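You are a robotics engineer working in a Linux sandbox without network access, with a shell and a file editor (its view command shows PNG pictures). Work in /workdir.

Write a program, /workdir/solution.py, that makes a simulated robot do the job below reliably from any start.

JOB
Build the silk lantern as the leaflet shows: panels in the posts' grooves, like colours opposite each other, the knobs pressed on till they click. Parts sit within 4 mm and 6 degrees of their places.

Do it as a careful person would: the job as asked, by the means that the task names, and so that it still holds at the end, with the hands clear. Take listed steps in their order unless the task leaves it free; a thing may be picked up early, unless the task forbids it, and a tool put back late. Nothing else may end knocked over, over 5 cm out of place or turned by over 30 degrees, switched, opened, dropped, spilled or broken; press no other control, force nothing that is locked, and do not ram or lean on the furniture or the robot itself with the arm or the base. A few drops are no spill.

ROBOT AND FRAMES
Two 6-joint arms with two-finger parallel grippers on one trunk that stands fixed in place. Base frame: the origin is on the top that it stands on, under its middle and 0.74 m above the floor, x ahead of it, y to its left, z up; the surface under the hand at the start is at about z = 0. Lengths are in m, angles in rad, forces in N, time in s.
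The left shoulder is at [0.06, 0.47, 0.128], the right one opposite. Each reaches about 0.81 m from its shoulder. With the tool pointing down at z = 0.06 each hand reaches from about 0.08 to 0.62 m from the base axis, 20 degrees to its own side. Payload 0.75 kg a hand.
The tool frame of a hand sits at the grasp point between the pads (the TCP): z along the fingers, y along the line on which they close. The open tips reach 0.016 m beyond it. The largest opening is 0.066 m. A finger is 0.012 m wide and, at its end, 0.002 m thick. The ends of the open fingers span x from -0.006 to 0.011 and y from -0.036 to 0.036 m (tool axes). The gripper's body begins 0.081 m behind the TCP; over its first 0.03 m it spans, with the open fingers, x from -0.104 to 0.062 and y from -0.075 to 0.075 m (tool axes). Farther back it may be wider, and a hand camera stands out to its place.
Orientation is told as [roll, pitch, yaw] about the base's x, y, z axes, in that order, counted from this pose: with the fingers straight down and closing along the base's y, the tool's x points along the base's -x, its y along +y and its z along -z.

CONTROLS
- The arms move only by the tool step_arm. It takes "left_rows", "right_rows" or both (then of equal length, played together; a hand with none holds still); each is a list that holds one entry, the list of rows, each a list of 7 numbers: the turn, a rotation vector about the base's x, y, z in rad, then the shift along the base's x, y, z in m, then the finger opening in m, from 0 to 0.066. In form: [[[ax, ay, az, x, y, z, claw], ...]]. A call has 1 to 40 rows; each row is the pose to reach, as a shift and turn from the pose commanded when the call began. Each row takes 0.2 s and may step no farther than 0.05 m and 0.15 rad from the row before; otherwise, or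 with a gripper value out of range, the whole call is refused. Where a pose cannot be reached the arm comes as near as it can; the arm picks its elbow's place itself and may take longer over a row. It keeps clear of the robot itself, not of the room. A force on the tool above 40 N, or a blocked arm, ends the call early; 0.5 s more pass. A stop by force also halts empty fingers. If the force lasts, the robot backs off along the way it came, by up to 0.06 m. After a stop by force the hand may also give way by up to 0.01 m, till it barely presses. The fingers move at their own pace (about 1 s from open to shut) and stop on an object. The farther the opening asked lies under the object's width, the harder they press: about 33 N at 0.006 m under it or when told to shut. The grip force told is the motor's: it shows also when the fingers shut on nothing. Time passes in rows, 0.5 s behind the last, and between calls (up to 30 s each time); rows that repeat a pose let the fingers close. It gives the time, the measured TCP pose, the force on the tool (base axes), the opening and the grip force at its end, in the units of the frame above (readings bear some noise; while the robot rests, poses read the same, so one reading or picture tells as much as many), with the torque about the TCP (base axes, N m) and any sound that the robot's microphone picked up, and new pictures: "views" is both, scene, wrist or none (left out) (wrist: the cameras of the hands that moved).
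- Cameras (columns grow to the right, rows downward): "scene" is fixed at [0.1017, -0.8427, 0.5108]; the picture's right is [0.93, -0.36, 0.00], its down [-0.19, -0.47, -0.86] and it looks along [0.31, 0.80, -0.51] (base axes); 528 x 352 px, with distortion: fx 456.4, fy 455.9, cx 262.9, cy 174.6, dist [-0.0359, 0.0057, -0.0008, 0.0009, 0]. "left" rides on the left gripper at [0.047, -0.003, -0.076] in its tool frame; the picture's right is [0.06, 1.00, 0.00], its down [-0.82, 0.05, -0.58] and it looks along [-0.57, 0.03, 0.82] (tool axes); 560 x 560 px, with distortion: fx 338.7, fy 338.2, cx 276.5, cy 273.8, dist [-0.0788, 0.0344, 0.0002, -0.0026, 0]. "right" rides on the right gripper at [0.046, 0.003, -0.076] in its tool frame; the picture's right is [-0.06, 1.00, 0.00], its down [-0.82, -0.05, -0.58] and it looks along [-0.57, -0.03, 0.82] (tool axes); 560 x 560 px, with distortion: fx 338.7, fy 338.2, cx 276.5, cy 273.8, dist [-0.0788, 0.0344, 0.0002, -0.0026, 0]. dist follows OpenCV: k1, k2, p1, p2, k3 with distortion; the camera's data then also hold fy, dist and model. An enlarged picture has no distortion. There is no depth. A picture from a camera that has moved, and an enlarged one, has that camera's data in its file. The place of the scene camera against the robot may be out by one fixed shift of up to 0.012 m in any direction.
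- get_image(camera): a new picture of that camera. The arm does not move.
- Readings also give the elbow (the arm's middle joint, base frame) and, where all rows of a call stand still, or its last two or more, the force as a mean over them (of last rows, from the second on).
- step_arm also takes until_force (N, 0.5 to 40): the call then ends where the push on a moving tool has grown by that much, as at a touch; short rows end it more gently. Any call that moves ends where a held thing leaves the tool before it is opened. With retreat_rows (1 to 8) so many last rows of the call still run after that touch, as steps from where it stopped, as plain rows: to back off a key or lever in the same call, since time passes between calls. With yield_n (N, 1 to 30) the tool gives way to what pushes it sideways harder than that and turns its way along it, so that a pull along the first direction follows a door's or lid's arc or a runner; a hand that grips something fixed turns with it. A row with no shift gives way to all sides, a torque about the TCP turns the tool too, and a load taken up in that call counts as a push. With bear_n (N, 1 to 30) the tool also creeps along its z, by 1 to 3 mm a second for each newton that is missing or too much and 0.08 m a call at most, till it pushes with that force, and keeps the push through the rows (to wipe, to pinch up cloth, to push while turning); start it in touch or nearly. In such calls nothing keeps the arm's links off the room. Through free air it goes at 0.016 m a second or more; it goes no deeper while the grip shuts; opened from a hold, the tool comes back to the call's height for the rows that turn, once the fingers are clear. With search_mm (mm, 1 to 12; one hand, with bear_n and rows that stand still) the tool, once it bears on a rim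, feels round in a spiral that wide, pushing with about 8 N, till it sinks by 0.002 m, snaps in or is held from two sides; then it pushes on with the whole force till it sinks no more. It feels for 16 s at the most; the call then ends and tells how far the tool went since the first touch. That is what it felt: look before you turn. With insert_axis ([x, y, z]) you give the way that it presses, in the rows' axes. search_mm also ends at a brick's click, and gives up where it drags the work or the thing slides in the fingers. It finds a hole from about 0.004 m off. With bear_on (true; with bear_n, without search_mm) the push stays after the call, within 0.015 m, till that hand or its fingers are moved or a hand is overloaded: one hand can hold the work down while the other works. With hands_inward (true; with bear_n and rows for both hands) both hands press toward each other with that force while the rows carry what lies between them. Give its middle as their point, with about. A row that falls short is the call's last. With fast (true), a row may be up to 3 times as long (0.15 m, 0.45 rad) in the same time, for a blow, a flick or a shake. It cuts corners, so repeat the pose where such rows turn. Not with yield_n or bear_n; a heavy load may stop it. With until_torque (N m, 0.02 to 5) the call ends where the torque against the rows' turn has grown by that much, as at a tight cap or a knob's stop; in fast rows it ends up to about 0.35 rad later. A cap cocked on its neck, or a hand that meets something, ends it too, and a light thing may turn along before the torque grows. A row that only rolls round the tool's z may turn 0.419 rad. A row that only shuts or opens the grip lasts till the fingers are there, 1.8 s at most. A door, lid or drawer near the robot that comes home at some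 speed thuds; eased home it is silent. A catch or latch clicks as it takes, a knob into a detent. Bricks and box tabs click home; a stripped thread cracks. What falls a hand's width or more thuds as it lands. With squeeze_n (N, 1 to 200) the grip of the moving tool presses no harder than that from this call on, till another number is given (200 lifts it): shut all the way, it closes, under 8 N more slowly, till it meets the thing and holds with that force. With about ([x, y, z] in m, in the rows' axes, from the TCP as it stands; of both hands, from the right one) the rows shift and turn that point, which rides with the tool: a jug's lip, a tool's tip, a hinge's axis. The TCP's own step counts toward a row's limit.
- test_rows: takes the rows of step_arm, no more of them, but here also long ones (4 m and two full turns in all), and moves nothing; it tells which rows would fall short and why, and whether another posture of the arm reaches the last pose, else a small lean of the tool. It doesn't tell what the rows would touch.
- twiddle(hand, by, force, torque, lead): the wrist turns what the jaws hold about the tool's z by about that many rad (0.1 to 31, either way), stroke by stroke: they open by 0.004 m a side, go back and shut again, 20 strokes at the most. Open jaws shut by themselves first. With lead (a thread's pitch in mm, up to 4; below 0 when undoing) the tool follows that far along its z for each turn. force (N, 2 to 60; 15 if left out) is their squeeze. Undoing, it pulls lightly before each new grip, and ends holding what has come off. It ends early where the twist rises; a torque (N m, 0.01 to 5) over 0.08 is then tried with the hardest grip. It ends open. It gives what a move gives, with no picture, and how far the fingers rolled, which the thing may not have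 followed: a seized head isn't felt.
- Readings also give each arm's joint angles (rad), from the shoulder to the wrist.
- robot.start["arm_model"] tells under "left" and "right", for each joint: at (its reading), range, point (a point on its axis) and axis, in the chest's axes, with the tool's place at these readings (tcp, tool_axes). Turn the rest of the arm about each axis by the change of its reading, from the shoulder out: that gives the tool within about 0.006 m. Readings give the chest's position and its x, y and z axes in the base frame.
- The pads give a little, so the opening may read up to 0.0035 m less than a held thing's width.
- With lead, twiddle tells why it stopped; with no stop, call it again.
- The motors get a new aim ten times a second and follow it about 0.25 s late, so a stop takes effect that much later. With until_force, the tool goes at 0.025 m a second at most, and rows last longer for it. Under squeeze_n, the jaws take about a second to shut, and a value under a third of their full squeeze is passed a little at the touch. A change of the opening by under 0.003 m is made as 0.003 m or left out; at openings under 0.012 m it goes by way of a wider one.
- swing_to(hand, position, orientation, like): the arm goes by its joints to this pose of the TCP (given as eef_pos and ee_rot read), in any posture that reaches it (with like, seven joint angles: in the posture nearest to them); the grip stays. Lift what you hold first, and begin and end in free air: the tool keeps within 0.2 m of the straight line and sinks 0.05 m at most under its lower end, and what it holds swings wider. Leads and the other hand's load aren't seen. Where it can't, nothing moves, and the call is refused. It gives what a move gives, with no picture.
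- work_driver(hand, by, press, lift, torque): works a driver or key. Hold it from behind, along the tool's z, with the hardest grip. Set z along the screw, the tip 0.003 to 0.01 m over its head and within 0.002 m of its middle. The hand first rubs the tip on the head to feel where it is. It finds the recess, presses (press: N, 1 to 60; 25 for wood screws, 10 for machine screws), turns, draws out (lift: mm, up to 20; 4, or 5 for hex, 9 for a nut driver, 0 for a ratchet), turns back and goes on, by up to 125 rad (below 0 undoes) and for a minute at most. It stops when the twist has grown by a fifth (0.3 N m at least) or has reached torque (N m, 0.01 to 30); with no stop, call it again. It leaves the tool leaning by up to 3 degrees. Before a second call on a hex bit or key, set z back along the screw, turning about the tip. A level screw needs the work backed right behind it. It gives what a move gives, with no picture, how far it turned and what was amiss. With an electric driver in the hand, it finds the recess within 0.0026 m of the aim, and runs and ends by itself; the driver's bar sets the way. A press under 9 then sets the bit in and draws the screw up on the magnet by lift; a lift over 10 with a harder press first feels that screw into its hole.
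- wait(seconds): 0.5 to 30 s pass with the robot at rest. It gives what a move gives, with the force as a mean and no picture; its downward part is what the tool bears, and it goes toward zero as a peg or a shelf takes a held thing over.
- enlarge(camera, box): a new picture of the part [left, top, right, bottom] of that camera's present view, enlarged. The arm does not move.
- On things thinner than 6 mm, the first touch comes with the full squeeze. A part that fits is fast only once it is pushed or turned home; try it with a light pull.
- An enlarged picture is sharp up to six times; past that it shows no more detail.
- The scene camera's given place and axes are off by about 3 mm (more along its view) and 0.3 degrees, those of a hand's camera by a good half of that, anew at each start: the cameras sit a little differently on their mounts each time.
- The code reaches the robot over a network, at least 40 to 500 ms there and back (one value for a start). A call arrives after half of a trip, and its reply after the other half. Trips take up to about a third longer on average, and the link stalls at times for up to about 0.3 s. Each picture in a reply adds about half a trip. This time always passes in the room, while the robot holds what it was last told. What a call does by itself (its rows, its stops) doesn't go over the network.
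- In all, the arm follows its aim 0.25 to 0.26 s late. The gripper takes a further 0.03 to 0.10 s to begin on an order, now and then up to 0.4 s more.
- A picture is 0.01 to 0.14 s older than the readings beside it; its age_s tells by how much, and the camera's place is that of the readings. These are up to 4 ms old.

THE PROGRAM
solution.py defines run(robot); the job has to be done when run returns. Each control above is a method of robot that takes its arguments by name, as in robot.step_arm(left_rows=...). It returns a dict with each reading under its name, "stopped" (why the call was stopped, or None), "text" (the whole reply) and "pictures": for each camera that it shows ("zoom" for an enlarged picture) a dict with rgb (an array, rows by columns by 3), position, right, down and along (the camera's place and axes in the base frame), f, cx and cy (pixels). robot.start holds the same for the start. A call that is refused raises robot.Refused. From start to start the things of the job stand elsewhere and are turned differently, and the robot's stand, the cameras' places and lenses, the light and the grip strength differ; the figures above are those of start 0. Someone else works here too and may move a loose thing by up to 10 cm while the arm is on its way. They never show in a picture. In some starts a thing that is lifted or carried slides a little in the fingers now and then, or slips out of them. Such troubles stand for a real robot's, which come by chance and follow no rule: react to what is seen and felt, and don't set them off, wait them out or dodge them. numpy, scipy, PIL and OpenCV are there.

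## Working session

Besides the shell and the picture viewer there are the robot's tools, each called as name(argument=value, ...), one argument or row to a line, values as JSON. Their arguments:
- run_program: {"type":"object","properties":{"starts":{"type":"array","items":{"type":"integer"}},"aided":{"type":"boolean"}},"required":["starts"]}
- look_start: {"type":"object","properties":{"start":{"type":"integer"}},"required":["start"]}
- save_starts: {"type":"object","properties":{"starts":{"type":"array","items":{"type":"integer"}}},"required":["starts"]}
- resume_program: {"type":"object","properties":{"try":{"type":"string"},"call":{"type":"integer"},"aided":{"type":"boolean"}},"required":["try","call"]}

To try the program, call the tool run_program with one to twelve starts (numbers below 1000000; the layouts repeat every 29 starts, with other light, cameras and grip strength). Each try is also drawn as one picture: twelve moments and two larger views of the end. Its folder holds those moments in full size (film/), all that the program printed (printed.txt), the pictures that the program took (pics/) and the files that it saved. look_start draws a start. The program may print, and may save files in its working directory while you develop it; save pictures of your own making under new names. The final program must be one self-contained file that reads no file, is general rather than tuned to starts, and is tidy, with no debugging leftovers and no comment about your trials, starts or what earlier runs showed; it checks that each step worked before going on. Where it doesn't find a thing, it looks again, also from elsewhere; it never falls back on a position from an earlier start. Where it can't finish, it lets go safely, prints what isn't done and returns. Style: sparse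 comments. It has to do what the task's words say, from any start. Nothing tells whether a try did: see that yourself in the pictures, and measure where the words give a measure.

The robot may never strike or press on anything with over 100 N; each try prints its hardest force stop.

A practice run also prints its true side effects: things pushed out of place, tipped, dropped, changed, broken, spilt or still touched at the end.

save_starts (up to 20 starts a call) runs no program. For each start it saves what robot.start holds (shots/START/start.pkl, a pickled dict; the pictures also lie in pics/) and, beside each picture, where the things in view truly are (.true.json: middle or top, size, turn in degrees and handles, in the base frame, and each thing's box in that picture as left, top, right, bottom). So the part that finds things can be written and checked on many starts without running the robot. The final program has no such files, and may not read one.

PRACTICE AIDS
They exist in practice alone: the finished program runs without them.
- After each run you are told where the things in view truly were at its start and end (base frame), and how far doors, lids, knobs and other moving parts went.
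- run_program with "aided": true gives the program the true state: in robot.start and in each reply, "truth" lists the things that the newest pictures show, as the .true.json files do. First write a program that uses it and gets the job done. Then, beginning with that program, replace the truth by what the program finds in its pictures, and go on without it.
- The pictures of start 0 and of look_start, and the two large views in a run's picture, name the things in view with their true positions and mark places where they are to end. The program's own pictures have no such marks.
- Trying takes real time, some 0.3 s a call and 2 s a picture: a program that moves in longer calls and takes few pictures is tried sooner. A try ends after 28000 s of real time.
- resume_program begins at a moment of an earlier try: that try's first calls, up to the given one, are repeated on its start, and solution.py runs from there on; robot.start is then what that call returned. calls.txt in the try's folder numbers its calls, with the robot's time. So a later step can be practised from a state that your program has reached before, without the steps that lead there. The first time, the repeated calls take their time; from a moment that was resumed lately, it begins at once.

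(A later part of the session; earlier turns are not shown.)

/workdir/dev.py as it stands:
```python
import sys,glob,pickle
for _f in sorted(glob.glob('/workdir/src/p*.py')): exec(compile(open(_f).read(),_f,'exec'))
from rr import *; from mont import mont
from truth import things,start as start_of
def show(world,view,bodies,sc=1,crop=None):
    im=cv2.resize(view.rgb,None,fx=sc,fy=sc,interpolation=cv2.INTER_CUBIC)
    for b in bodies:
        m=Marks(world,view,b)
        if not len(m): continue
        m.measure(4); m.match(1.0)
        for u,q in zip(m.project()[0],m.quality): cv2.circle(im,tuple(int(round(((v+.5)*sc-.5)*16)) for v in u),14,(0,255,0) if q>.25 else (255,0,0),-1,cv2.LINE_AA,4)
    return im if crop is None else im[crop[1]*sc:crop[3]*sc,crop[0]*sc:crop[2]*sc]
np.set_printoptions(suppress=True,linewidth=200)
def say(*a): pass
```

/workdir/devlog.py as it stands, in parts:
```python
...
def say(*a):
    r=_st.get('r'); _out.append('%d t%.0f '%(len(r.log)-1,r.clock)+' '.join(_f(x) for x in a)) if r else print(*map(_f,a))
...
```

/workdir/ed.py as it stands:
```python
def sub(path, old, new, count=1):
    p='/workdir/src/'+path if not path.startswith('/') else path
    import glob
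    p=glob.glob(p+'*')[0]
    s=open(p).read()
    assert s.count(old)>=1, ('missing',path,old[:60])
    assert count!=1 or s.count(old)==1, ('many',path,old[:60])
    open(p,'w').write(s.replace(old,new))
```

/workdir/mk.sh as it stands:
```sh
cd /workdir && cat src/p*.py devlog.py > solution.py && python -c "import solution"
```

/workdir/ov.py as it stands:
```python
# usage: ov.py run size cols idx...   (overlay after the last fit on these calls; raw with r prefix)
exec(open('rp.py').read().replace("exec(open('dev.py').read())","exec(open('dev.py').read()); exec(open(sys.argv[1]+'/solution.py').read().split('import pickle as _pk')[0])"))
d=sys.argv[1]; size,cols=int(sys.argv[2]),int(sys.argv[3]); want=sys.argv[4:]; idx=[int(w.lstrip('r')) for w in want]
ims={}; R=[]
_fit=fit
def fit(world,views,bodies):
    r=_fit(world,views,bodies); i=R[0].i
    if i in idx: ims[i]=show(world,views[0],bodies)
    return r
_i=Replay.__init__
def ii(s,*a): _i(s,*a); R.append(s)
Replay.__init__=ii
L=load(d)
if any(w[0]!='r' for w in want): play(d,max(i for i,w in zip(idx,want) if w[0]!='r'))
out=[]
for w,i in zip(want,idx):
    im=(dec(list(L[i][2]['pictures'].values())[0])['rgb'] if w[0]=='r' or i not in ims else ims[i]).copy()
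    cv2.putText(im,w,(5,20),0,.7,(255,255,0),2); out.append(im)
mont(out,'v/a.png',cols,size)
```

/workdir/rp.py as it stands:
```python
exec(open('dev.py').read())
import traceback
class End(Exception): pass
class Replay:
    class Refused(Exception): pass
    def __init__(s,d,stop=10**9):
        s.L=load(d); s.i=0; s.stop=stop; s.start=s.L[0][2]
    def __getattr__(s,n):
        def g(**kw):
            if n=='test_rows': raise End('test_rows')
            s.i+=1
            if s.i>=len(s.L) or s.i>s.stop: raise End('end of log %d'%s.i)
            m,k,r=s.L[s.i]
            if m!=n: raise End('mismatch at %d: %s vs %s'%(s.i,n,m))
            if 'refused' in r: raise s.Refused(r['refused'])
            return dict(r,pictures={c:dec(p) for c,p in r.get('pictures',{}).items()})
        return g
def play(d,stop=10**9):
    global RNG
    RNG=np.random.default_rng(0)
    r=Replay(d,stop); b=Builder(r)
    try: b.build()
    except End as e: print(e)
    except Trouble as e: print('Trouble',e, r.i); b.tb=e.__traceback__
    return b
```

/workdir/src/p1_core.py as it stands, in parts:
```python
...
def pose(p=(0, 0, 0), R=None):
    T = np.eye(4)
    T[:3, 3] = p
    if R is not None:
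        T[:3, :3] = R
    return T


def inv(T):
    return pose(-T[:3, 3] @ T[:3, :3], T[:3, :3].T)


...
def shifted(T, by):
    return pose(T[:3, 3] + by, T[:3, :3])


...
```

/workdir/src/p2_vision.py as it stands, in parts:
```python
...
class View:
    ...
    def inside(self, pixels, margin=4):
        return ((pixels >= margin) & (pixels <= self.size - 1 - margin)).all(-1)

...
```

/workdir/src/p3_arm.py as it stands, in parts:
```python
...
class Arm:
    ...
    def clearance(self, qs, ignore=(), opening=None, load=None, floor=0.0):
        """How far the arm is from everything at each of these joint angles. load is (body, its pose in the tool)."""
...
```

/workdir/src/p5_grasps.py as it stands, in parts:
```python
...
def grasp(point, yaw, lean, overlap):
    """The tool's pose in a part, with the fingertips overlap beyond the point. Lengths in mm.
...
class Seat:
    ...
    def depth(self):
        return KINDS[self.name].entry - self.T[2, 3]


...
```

```bash
cd /workdir && d=runs/016_start2; sed -n '241,270p' $d/calls.txt | cut -c1-30 | tr '\n' ';'; grep -E '^(24[0-9]|25[0-9]|26[0-9]) ' $d/say.txt | grep -E 'sight|zoom' | cut -d' ' -f1,3- | cut -c1-200;  OMP_NUM_THREADS=1 python ov.py $d 480 3 250 251 r259 r269 r311 r322 2>&1 | tail -1
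```

```text
241 397.8 s step_arm;242 400.2 s step_arm;243 405.6 s step_arm;244 405.7 s get_image;245 408.3 s step_arm;246 408.4 s get_image;247 409.0 s enlarge;248 409.3 s enlarge;249 411.7 s step_arm;250 411.8 s get_image;251 412.4 s enlarge;252 412.7 s enlarge;253 417.2 s step_arm;254 419.6 s step_arm;255 421.6 s step_arm;256 423.8 s step_arm;257 425.8 s step_arm;258 427.4 s step_arm;259 427.6 s get_image;260 428.8 s step_arm;261 429.8 s step_arm;262 429.9 s get_image;263 430.5 s enlarge;264 430.7 s enlarge;265 435.1 s step_arm;266 436.7 s step_arm;267 436.8 s get_image;268 439.9 s step_arm;269 440.0 s get_image;270 441.7 s step_arm;244 sight 1 [[base 0.98 55] [candle 0.98 57] [post 0.31 39] [post 0.95 92] [post 0.97 34] [post 0.62 24] [panel 0.68 180] [panel 0.97 103]] in hand [0.14 -3.66 -0.09] [-1.36 -0.09 1.21]
246 sight 1 [[base 0.98 61] [candle 0.95 58] [post 0.20 99] [post 0.90 100] [post 1.00 17] [post 0.28 40] [panel 0.66 194] [panel 0.96 109]] in hand [0.38 -1.57 -0.42] [-3.03 -0.02 1.10]
248   zoom [[base 0.76 169] [candle 0.95 83] [post 0.94 104] [post 0.11 157] [panel 0.81 435]] [0.49 -1.38 -0.21] [-2.79 0.02 0.56]
250 sight 1 [[base 0.96 57] [candle 0.98 60] [post 0.18 77] [post 0.94 102] [post 1.00 25] [post 0.30 33] [panel 0.67 200] [panel 0.94 109]] in hand [0.44 -0.70 -0.45] [-4.01 0.06 -0.09]
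252   zoom [[base 0.83 156] [candle 0.99 73] [post 0.93 123] [post 0.08 137] [panel 0.77 443]] [0.40 -0.70 -0.20] [-3.80 0.08 -0.78]
259 sight 1 [[base 0.05 64] [candle 0.28 65] [post 0.29 84] [post 0.26 110] [post 0.81 21] [post 0.12 40] [panel 0.24 212] [panel 0.78 114]] in hand [0.43 -0.70 -0.15] [-3.92 0.04 -3.54]
262 sight 1 [[base 0.28 65] [candle 0.41 64] [post 0.26 96] [post 0.21 109] [post 0.88 16] [post 0.11 38] [panel 0.23 204] [panel 0.81 116]] in hand [0.49 2.95 0.05] [-3.35 -0.01 -3.81]
264   zoom [[base 0.35 206] [candle 0.35 84] [post 0.38 127] [post 0.12 208] [panel 0.63 460]] [0.78 4.06 -0.07] [-3.55 0.04 -2.75]
267 sight 1 [[base 0.21 63] [candle 0.35 68] [post 0.35 34] [post 0.22 116] [post 0.86 43] [post 0.19 31] [panel 0.23 219] [panel 0.80 121]] in hand [0.84 6.31 -0.20] [-4.23 0.07 -3.51]
269 sight 1 [[base 0.34 53] [candle 0.32 73] [post 0.47 15] [post 0.23 122] [post 0.66 29] [post 0.17 23] [panel 0.17 206] [panel 0.79 126]] in hand [0.81 8.70 -0.28] [-3.74 0.10 -2.84]
end of log 252
```

View /workdir/v/a.png

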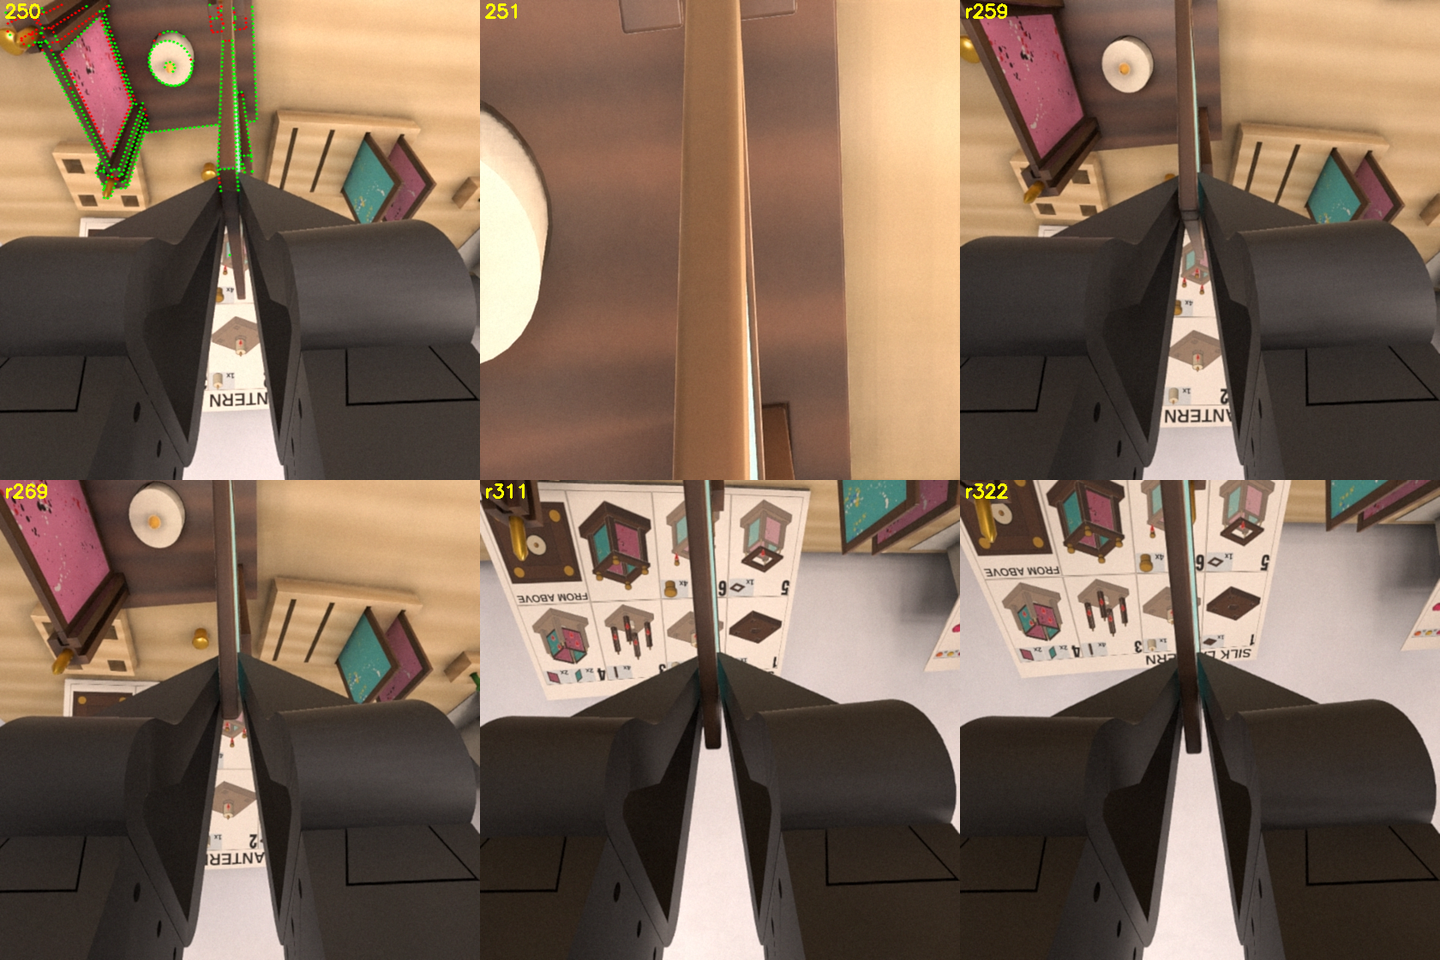

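```bash
cd /workdir && python - <<'EOF'
from ed import sub
sub('p6','free = left.clearance([q])[0] > 0.04','free = left.clearance([q])[0] > 0.03')
sub('p5','''                yield grasp((x, 0, 109.5), yaw, lean, 11), cost + extra''','''                yield grasp((x, 0, 109.5), yaw, lean, 11), cost + extra + 1.5 * (not -8 <= lean <= 15)''')
sub('p5','''    def pose(self):
        T = self.base.pose() @ self.T
        if not self.posts:
            return T''','''    def pose(self, depth=0.0):
        """The posts give way to a part that is well inside."""
        T = self.base.pose() @ self.T
        if not self.posts or depth > 0.02:
            return T''')
sub('p6','return shifted(seat.pose() @ turn @ inv(part.T), Z * (seat.depth() - depth) + offset)','return shifted(seat.pose(depth) @ turn @ inv(part.T), Z * (seat.depth() - depth) + offset)')
sub('p6',"        for attempt in range(12):","        for attempt in range(5):")
EOF
sh mk.sh; cat > st.sh <<'EOF'
# usage: st.sh dir from-pattern [n]
sed -n "/$2/,\$p" $1/say.txt | grep -v -E 'zoom|sight|track' | cut -d' ' -f1,3- | sed 's/\.\([0-9]\)[0-9]/.\1/g' | cut -c1-130 | head -${3:-70}
EOF
```

```text
(no output)
```

run_program(
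  starts=[2],
)

```text
start 2: the program ran to its end; ended at 620 s after 422 calls; force stops 0; side effects: lantern panel3 is still touched; picture: runs/017_start2/film.png
truly, at the start (base frame, m): lantern base middle [0.306, -0.209, 0.015], turned -83.0 degrees; battery candle middle [0.109, -0.249, 0.033], turned -88.0 degrees; grooved post middle [0.439, -0.293, 0.088], turned -92.0 degrees; grooved post middle [0.437, -0.353, 0.088], turned -2.0 degrees; grooved post middle [0.497, -0.356, 0.088], turned -92.0 degrees; grooved post middle [0.499, -0.296, 0.088], turned 178.0 degrees; pink silk panel middle [0.439, 0.058, 0.065], turned -2.0 degrees; teal silk panel middle [0.437, 0.017, 0.065], turned -2.0 degrees; pink silk panel middle [0.434, -0.079, 0.065], turned -2.0 degrees; teal silk panel middle [0.436, -0.029, 0.065], turned -2.0 degrees; lantern frame middle [0.173, 0.078, 0.006], turned -85.0 degrees; brass knob middle [0.207, -0.366, 0.013], turned 147.0 degrees; brass knob middle [0.461, -0.181, 0.013], turned -110.0 degrees; brass knob middle [0.298, -0.361, 0.013], turned 35.0 degrees; brass knob middle [0.167, -0.192, 0.013], turned -144.0 degrees; panel holder middle [0.436, -0.008, 0.014], turned -92.0 degrees
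truly, at the end (base frame, m): lantern base middle [0.305, -0.21, 0.015], turned -82.0 degrees; battery candle middle [0.305, -0.209, 0.041], turned -109.0 degrees; grooved post middle [0.244, -0.164, 0.088], turned -82.0 degrees; grooved post middle [0.258, -0.271, 0.088], turned 8.0 degrees; grooved post middle [0.351, -0.15, 0.088], turned -172.0 degrees; grooved post middle [0.365, -0.256, 0.088], turned 98.0 degrees; pink silk panel middle [0.439, 0.058, 0.065], turned -2.0 degrees; teal silk panel middle [0.437, 0.017, 0.065], turned -2.0 degrees; pink silk panel middle [0.312, -0.263, 0.087], turned 8.0 degrees; teal silk panel middle [0.276, -0.274, 0.399], turned -81.0 degrees; lantern frame middle [0.173, 0.078, 0.006], turned -85.0 degrees; brass knob middle [0.207, -0.366, 0.013], turned 147.0 degrees; brass knob middle [0.461, -0.181, 0.013], turned -110.0 degrees; brass knob middle [0.298, -0.361, 0.013], turned 35.0 degrees; brass knob middle [0.167, -0.192, 0.013], turned -144.0 degrees; panel holder middle [0.436, -0.008, 0.014], turned -92.0 degrees
Not done: the panel does not go in
```

```bash
cd /workdir && sh st.sh $(ls -d runs/* | tail -1) 'plan panel' 90
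```

```text
191 plan panel [0.0 0.0 -1.0]
198 grip panel 3.5 0.0 [0.1 -0.1 1.7]
219 settled panel 0 0.5 [[0.7 -0.1 1.4] [0.7 0.0 1.7]] [[-0.0 -0.2] [-0.0 -0.7]]
225   stage 5.5 5.2 4.9 [[1.1 -0.8 -4.9] [1.1 0.0 -4.9]] [[0.0 -0.2] [0.0 -1.1]]
231   stage 13.0 14.5 14.7 [[0.3 -1.1 -14.7] [0.3 0.4 -14.7]] [[0.1 -0.2] [0.1 -1.8]]
237   stage 25.0 26.0 25.9 [[0.5 -2.7 -25.9] [0.4 -0.4 -25.9]] [[0.0 -0.1] [0.1 -1.4]]
240   stage 45.0 45.7 45.7 [[0.5 -2.9 -46.1] [0.5 -0.1 -45.7]] [[-0.1 -0.1] [0.1 -1.3]]
243   stage 70.0 70.5 70.3 [[0.6 -3.1 -70.6] [0.6 -0.6 -70.3]] [[-0.0 -0.1] [0.2 -1.3]]
246   stage 95.0 95.7 95.7 [[0.9 -3.6 -96.2] [0.9 0.2 -95.7]] [[-0.0 -0.1] [0.1 -1.9]]
249   stage 117.0 116.0 115.2 [[8.3 -4.8 -115.7] [8.2 -0.6 -115.2]] [[-0.1 -0.1] [0.5 -2.0]]
249 lowered panel 1.7  None
253 seated panel [-0.4 0.0 -3.2] [1.5 0.9 -0.5]
254 plan panel [0.0 0.0 -1.0]
254 pass [0.2 -0.0 0.1] [-0.9 0.0 -0.4] [0.0 0.0 0.0] [0.0 0.0 -1.0] [-0.0 0.0 0.1]
262 grip panel 3.5 0.4 [-3.1 -0.2 -0.0]
272 grip panel 3.5 0.4 [0.4 1.0 2.1]
292 settled panel 0 0.3 [[-0.0 0.4 1.6] [-0.0 0.2 1.6]] [[0.1 -0.2] [-0.1 1.0]]
298   stage 5.5 5.6 3.2 [[-4.3 0.8 -3.2] [-4.3 0.0 -6.3]] [[0.0 -0.1] [0.1 0.7]]
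304   stage 13.0 3.7 0.8 [[-0.0 -1.0 -1.8] [-0.0 -0.7 -0.8]] [[-0.1 -0.0] [-0.0 0.2]]
318 settled panel 1 0.4 [[-0.0 0.0 1.9] [-0.0 0.2 1.7]] [[-0.0 0.1] [0.4 0.0]]
324   stage 5.5 5.5 -10.2 [[38.0 -0.6 -11.4] [35.5 0.4 10.2]] [[-0.1 0.4] [0.8 0.0]]
336 settled panel 2 0.5 [[-0.3 0.3 1.1] [-0.3 0.2 1.2]] [[-0.1 0.5] [1.2 0.0]]
341   stage 5.5 4.6 16.7 [[-2.1 2.3 -16.7] [-2.8 2.3 -28.4]] [[-0.2 0.6] [2.0 -0.0]]
347   stage 13.0 12.9 19.2 [[-52.2 -4.6 -19.2] [-59.8 -3.9 -56.6]] [[-0.3 0.7] [2.3 0.1]]
353   stage 25.0 25.4 61.2 [[-3.6 8.6 -61.2] [-3.8 12.3 -66.0]] [[-0.2 0.5] [2.8 0.0]]
356   stage 45.0 45.2 11.6 [[52.7 -5.5 -37.0] [49.3 -4.9 -11.6]] [[-0.3 0.3] [2.5 -0.0]]
368 settled panel 3 0.2 [[-0.5 -0.5 1.3] [-0.5 -0.3 1.5]] [[-0.2 0.3] [1.3 0.1]]
374   stage 5.5 5.7 17.0 [[47.9 -7.3 -35.1] [46.1 -6.5 -17.0]] [[-0.1 0.3] [0.8 -0.1]]
380   stage 13.0 16.8 53.6 [[-50.9 0.9 -53.6] [-52.4 2.6 -70.2]] [[-0.3 0.5] [0.5 0.1]]
386   stage 25.0 29.6 45.8 [[29.1 -5.4 -54.8] [28.7 -5.5 -45.8]] [[-0.3 0.3] [0.5 0.1]]
389   stage 45.0 47.3 -3.8 [[120.5 -22.2 -35.1] [112.2 -21.8 3.8]] [[-0.3 0.3] [0.2 -0.1]]
395 !! step_arm None None OUT OF REACH
396 !! step_arm None None OUT OF REACH
397 !! step_arm None None OUT OF REACH
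398 !! step_arm None None OUT OF REACH
399 !! step_arm None None OUT OF REACH
400 !! step_arm None None OUT OF REACH
401 !! step_arm None None OUT OF REACH
402 !! step_arm None None OUT OF REACH
402 settled panel 4 105.3 [[74.4 -73.9 -15.0] [69.8 -65.7 13.2]] [[-0.2 0.2] [0.2 -0.0]]
408   stage 5.5 -5.1 102.7 [[-57.8 -81.8 -102.7] [-59.4 -81.6 -120.4]] [[-0.0 0.1] [0.1 -0.0]]
409 !! step_arm None None OUT OF REACH
413   stage 13.0 83.1 17.0 [[149.0 -89.7 -56.9] [139.6 -78.9 -17.0]] [[-0.0 0.1] [0.1 -0.0]]
418   stage 25.0 17.0 46.5 [[95.5 -81.8 -79.1] [89.1 -70.2 -46.5]] [[-0.2 0.0] [0.0 -0.0]]
420   stage 45.0 46.5 42.6 [[96.0 -73.6 -79.9] [87.3 -59.2 -42.6]] [[-0.1 0.0] [-0.0 -0.2]]
422   stage 70.0 42.6 43.9 [[93.5 -75.1 -81.0] [84.7 -59.7 -43.9]] [[-0.2 0.0] [0.0 -0.2]]
422 cpu 82.1
```

```bash
cd /workdir && wc -l src/*.py && cat src/p1_core.py
```

```text
  349 src/p1_core.py
  508 src/p2_vision.py
  310 src/p3_arm.py
  205 src/p4_scene.py
  169 src/p5_grasps.py
  242 src/p6_job.py
 1783 total
"""Builds the silk lantern: candle, posts, panels, frame, knobs.

Every part is tracked by fitting its model to the edges in the hand cameras' pictures. The same
filter learns how far the arms are from their readings. Each part is steered home by sight.
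"""
import contextlib
import itertools

import cv2
import numpy as np
from scipy.spatial import ConvexHull
from scipy.spatial.transform import Rotation

MM = 0.001
DEG = np.pi / 180
X, Y, Z = np.eye(3)
TOOL_DOWN = np.diag([-1.0, 1.0, -1.0])
RNG = np.random.default_rng(0)


class Trouble(Exception):
    """A step did not work."""


# ---------------------------------------------------------------- poses

def rot_x(a):
    c, s = np.cos(a), np.sin(a)
    return np.array([[1.0, 0, 0], [0, c, -s], [0, s, c]])


def rot_y(a):
    c, s = np.cos(a), np.sin(a)
    return np.array([[c, 0, s], [0, 1.0, 0], [-s, 0, c]])


def rot_z(a):
    c, s = np.cos(a), np.sin(a)
    return np.array([[c, -s, 0], [s, c, 0], [0, 0, 1.0]])


def rot_of(vector):
    return cv2.Rodrigues(np.array(vector, float))[0]


def turn_of(R):
    return Rotation.from_matrix(R[:3, :3]).as_rotvec()


def pose(p=(0, 0, 0), R=None):
    T = np.eye(4)
    T[:3, 3] = p
    if R is not None:
        T[:3, :3] = R
    return T


def inv(T):
    return pose(-T[:3, 3] @ T[:3, :3], T[:3, :3].T)


def apply(T, points):
    return np.asarray(points, float) @ T[:3, :3].T + T[:3, 3]


def shifted(T, by):
    return pose(T[:3, 3] + by, T[:3, :3])


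def skew(v):
    return np.array([[0, -v[2], v[1]], [v[2], 0, -v[0]], [-v[1], v[0], 0]])


def adjoint(T):
    A = np.zeros((6, 6))
    A[:3, :3] = A[3:, 3:] = T[:3, :3]
    A[3:, :3] = skew(T[:3, 3]) @ T[:3, :3]
    return A


def norm(v):
    return np.linalg.norm(v, axis=-1)


def unit(v):
    v = np.asarray(v, float)
    return v / (norm(v)[..., None] + 1e-12)


def yaw_of(T):
    return np.arctan2(T[1, 0], T[0, 0])


def tilt_of(T):
    return np.arccos(np.clip(T[2, 2], -1, 1))


def blend(A, B, t):
    return pose(A[:3, 3] + t * (B[:3, 3] - A[:3, 3]), rot_of(t * turn_of(B[:3, :3] @ A[:3, :3].T)) @ A[:3, :3])


def spread(turn_deg, shift_mm):
    return np.r_[np.broadcast_to(turn_deg, 3) * DEG, np.broadcast_to(shift_mm, 3) * MM]


# ---------------------------------------------------------------- kinematics

class Chain:
    """A six-joint arm with a spherical wrist; all links point up at zero."""

    def __init__(self, start, side):
        model = start['arm_model'][side]
        points = np.array(model['point'])
        self.shoulder = points[1] + np.round(start['chest position'], 3)
        self.upper, self.fore = norm(points[3] - points[1]), norm(points[5] - points[3])
        self.hand = round(norm(model['tcp'] - points[5]), 3)
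        outward = np.cross(model['axis'][1], Z) @ (points[3] - points[1])
        self.bend = np.arctan2(outward, points[3, 2] - points[1, 2]) - model['at'][1]
        self.low, self.high = np.array(model['range'])[[0, 1, 3, 4, 5, 6]].T.copy()
        self.low[2] = self.bend + 0.26
        self.low[4] = 0.22

    def links(self, q):
        """The tool's pose, the joints' axes and a point on each."""
        A = rot_z(q[0])
        B = A @ rot_y(q[1] + q[2])
        C = B @ rot_z(q[3])
        R = C @ rot_y(q[4]) @ rot_z(q[5])
        lean = q[1] + self.bend
        elbow = self.shoulder + self.upper * (A[:, 0] * np.sin(lean) + Z * np.cos(lean))
        wrist = elbow + self.fore * B[:, 2]
        axes = np.array([Z, A[:, 1], A[:, 1], B[:, 2], C[:, 1], R[:, 2]])
        points = np.array([self.shoulder, self.shoulder, elbow, wrist, wrist, wrist])
        return pose(wrist + self.hand * R[:, 2], R), axes, points

    def forward(self, q):
        return self.links(q)[0]

    def solve(self, T, margin=None):
        """Joint angles for a tool pose; with a margin, None unless they are that far inside their ranges."""
        w = T[:3, 3] - self.hand * T[:3, 2] - self.shoulder
        c = (w @ w - self.upper ** 2 - self.fore ** 2) / (2 * self.upper * self.fore)
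        b = np.arccos(np.clip(c, -1, 1))
        lean = np.arctan2(np.hypot(w[0], w[1]), w[2]) - np.arctan2(self.fore * np.sin(b), self.upper + self.fore * np.cos(b))
        waist = np.arctan2(w[1], w[0])
        M = (rot_z(waist) @ rot_y(lean + b)).T @ T[:3, :3]
        q = np.array([waist, lean - self.bend, b + self.bend, np.arctan2(M[1, 2], M[0, 2]),
                      np.arccos(np.clip(M[2, 2], -1, 1)), np.arctan2(M[2, 1], -M[2, 0])])
        return q if margin is None or self.room(q) >= margin else None

    def room(self, q):
        return min((q - self.low).min(), (self.high - q).min())


# ---------------------------------------------------------------- shapes

TABLE, WOOD, BRASS, WAX, FLAME, PINK, TEAL, BLACK, PINE, SILK = range(10)
SIDES = 12
PITCH = 54 * MM
CORNERS = [np.array([sx * PITCH, sy * PITCH, 0]) for sx, sy in ((-1, -1), (1, -1), (1, 1), (-1, 1))]
BASE_TOP = 30 * MM
SOCKET_FLOOR = 10 * MM
CANDLE_FLOOR = 8 * MM
POST_WOOD = 137 * MM
POST_TIP = 159 * MM
PANEL_W, PANEL_H = 96 * MM, 114 * MM
FRAME_H = 12 * MM
STAND_FLOOR = 8 * MM
STAND_TOP = 28 * MM


class Shape:
    """Convex solids, plus the edges and round outlines that show in a picture. Given in mm."""

    def __init__(self):
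        self.planes, self.stuff, self.cloud, self.edges, self.rounds = [], [], [], [], []

    def solid(self, points, stuff):
        points = np.array(points, float) * MM
        planes = np.unique(ConvexHull(points).equations.round(7), axis=0)
        self.planes.append(np.resize(planes, (SIDES + 2, 4)))
        self.stuff.append(stuff)
        self.cloud.append(points)
        on = np.abs(points @ planes[:, :3].T + planes[:, 3]) < 1e-5
        for i, j in itertools.combinations(range(len(points)), 2):
            if (on[i] & on[j]).sum() >= 2:
                count = min(12, int(norm(points[i] - points[j]) / 0.012))
                self.cloud.append(np.linspace(points[i], points[j], count + 2)[1:-1])

    def edge(self, a, b, slack=0.15, dark=(0, 0, 0), border=False):
        """dark points to the darker side; a border counts only where two materials meet."""
        self.edges.append(np.r_[np.array(a) * MM, np.array(b) * MM, dark, slack * MM, border, 1])

    def loop(self, points, slack=0.15, hole=False, border=False):
        points = np.array(points, float)
        for a, b in zip(points, np.roll(points, -1, 0)):
            self.edge(a, b, slack, unit(points.mean(0) - (a + b) / 2) * hole, border)
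            self.edges[-1][-1] = max(1, len(points) / 4) if hole else 1

    def box(self, low, high, stuff, edges=True):
        points = np.array(list(itertools.product(*zip(low, high))), float)
        self.solid(points, stuff)
        for a, b in itertools.combinations(points, 2):
            if edges and (a != b).sum() == 1:
                self.edge(a, b)

    def turned(self, profile, stuff, slack=0.15, solid=None):
        self.rounds.append((np.concatenate([ring(r, z, 40) for r, z in profile]) * MM, slack * MM))
        r, low, high = solid or (max(r for r, _ in profile), profile[0][1], profile[-1][1])
        self.solid(np.r_[ring(r, low, SIDES), ring(r, high, SIDES)], stuff)

    def done(self):
        self.planes, self.stuff = np.array(self.planes), np.array(self.stuff)
        self.edges = np.array(self.edges).reshape(-1, 12)
        self.cloud = np.concatenate(self.cloud)
        self.middle = (self.cloud.min(0) + self.cloud.max(0)) / 2
        self.radius = norm(self.cloud - self.middle).max()
        return self

    def distance(self, points):
        out = points @ self.planes[..., :3].reshape(-1, 3).T + self.planes[..., 3].ravel()
        return out.reshape(*points.shape[:-1], len(self.planes), -1).max(-1).min(-1)


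def compound(parts):
    """One shape made of (shape, pose) parts."""
    s = Shape()
    for shape, T in parts:
        s.planes += list(shape.planes @ inv(T))
        s.stuff += list(shape.stuff)
        s.cloud.append(apply(T, shape.cloud))
        e = shape.edges
        s.edges += list(np.c_[apply(T, e[:, :3]), apply(T, e[:, 3:6]), e[:, 6:9] @ T[:3, :3].T, e[:, 9:]])
        s.rounds += [(apply(T, points), slack) for points, slack in shape.rounds]
    return s.done()


def ring(r, z, n, at=(0, 0)):
    a = np.arange(n) * 2 * np.pi / n
    return np.c_[at[0] + r * np.cos(a), at[1] + r * np.sin(a), np.full(n, z)]


def square(half, z, at=(0, 0)):
    return np.array([[at[0] + sx * half, at[1] + sy * half, z] for sx, sy in ((-1, -1), (1, -1), (1, 1), (-1, 1))])


def base_shape():
    s = Shape()
    s.box((-78, -78, 0), (78, 78, 30), WOOD)
    for c in CORNERS:
        s.loop(square(10.6, 29.6, c / MM), 0.4, hole=True)
    s.loop(ring(19.8, 29.6, 16), 0.5, hole=True)
    return s.done()


def groove_edges(s, R):
    def at(*p):
        return R @ p
    for y in (-3.2, 3.2):
        s.edge(at(10, y, 137), at(5, y, 137), 0.1)
        s.edge(at(10, y, 137), at(10, y, 20), 0.15, dark=at(0, -np.sign(y), 0))
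    s.edge(at(5, -3.2, 137), at(5, 3.2, 137), 0.1)


def post_shape(grooves=(0, 1)):
    """The grooves face +x and +y."""
    s = Shape()
    s.box((-10, -10, 0), (10, 10, 137), WOOD, edges=False)
    s.loop(square(10, 0), hole=-1)
    for k in range(4):
        R = rot_z(k * np.pi / 2)
        s.edge(R @ (10, 10, 0), R @ (10, 10, 137))
        for y in (-1, 1):
            s.edge(R @ (10, 10 * y, 137), R @ (10, 3.2 * y, 137), 0.1)
        if k in grooves:
            groove_edges(s, R)
    s.turned([(3.5, 137), (3.5, 155), (1.2, 159)], BRASS, 0.1, solid=(3.5, 137, 157))
    return s.done()


def panel_shape(colour):
    s = Shape()
    for low, high in (((-48, 0), (-39, 114)), ((39, 0), (48, 114)), ((-39, 0), (39, 9)), ((-39, 105), (39, 114))):
        s.box((low[0], -2.5, low[1]), (high[0], 2.5, high[1]), WOOD, edges=False)
    s.box((-39, -0.5, 9), (39, 0.5, 105), colour, edges=False)
    outline = [(-48, 0), (48, 0), (48, 114), (-48, 114)]
    for x, z in outline:
        s.edge((x, -2.5, z), (x, 2.5, z))
    for y in (-1, 1):
        s.loop([(x, 2.5 * y, z) for x, z in outline])
        for depth in (2.5, 0.5):
            s.loop([(x, depth * y, z) for x, z in ((-39, 9), (39, 9), (39, 105), (-39, 105))], 0.25, border=True)
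    return s.done()


def frame_shape():
    s = Shape()
    for k in range(4):
        s.solid(np.array(list(itertools.product((-68, 68), (40, 68), (0, 12)))) @ rot_z(k * np.pi / 2), WOOD)
    for half in (40, 68):
        s.loop(square(half, 0), 0.2)
        s.loop(square(half, 12))
    for a, b in zip(square(68, 0), square(68, 12)):
        s.edge(a, b)
    for c in CORNERS:
        s.loop(ring(4.2, 12, 8, c / MM), 0.2, hole=True)
    return s.done()


def candle_shape():
    s = Shape()
    s.turned([(19, 0), (19, 45)], WAX, 0.2)
    s.loop(ring(19, 45, 24), 0.2)
    s.turned([(1.5, 45), (4.3, 52), (3.5, 57), (0.6, 65)], FLAME, 0.4, solid=(3.5, 45, 61))
    return s.done()


def knob_shape():
    s = Shape()
    s.turned([(8.3, 0), (8.3, 12)], BRASS, 0.2)
    s.turned([(8.6, 12), (10.6, 15), (11, 18.5), (9.8, 22), (6, 24.3), (1, 25)], BRASS, 0.25, solid=(10, 13.5, 23))
    return s.done()


def plain_shape(low, high, stuff, edges=False):
    s = Shape()
    s.box(low, high, stuff, edges)
    return s.done()


def finger_shape(sign):
    """The inner face lies at y = 0."""
    def slab(z, x0, x1, depth):
        return [(x, y * sign, z) for x in (x0, x1) for y in (0, depth)]
    s = Shape()
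    s.solid(slab(16, -2.5, 7.5, 2) + slab(-50, -11, 16, 42), BLACK)
    s.solid(slab(-50, -11, 16, 42) + slab(-81, -15, 22, 42), BLACK)
    s.edge((7.5, 0, 16), (-2.5, 0, 16), 0.3)
    s.edge((-2.5, 0, 16), (-9, 0, -35), 0.3)
    s.edge((7.5, 2 * sign, 16), (10, 14 * sign, -3.8), 0.5)
    return s.done()


def palm_shape():
    s = Shape()
    for low, high in (((-45, -75, -125), (62, 75, -81)), ((-112, -30, -160), (-45, 30, -85)),
                      ((28, -22, -81), (64, 22, -66)), ((-42, -45, -235), (42, 45, -125))):
        s.box(low, high, BLACK, edges=False)
    return s.done()
```

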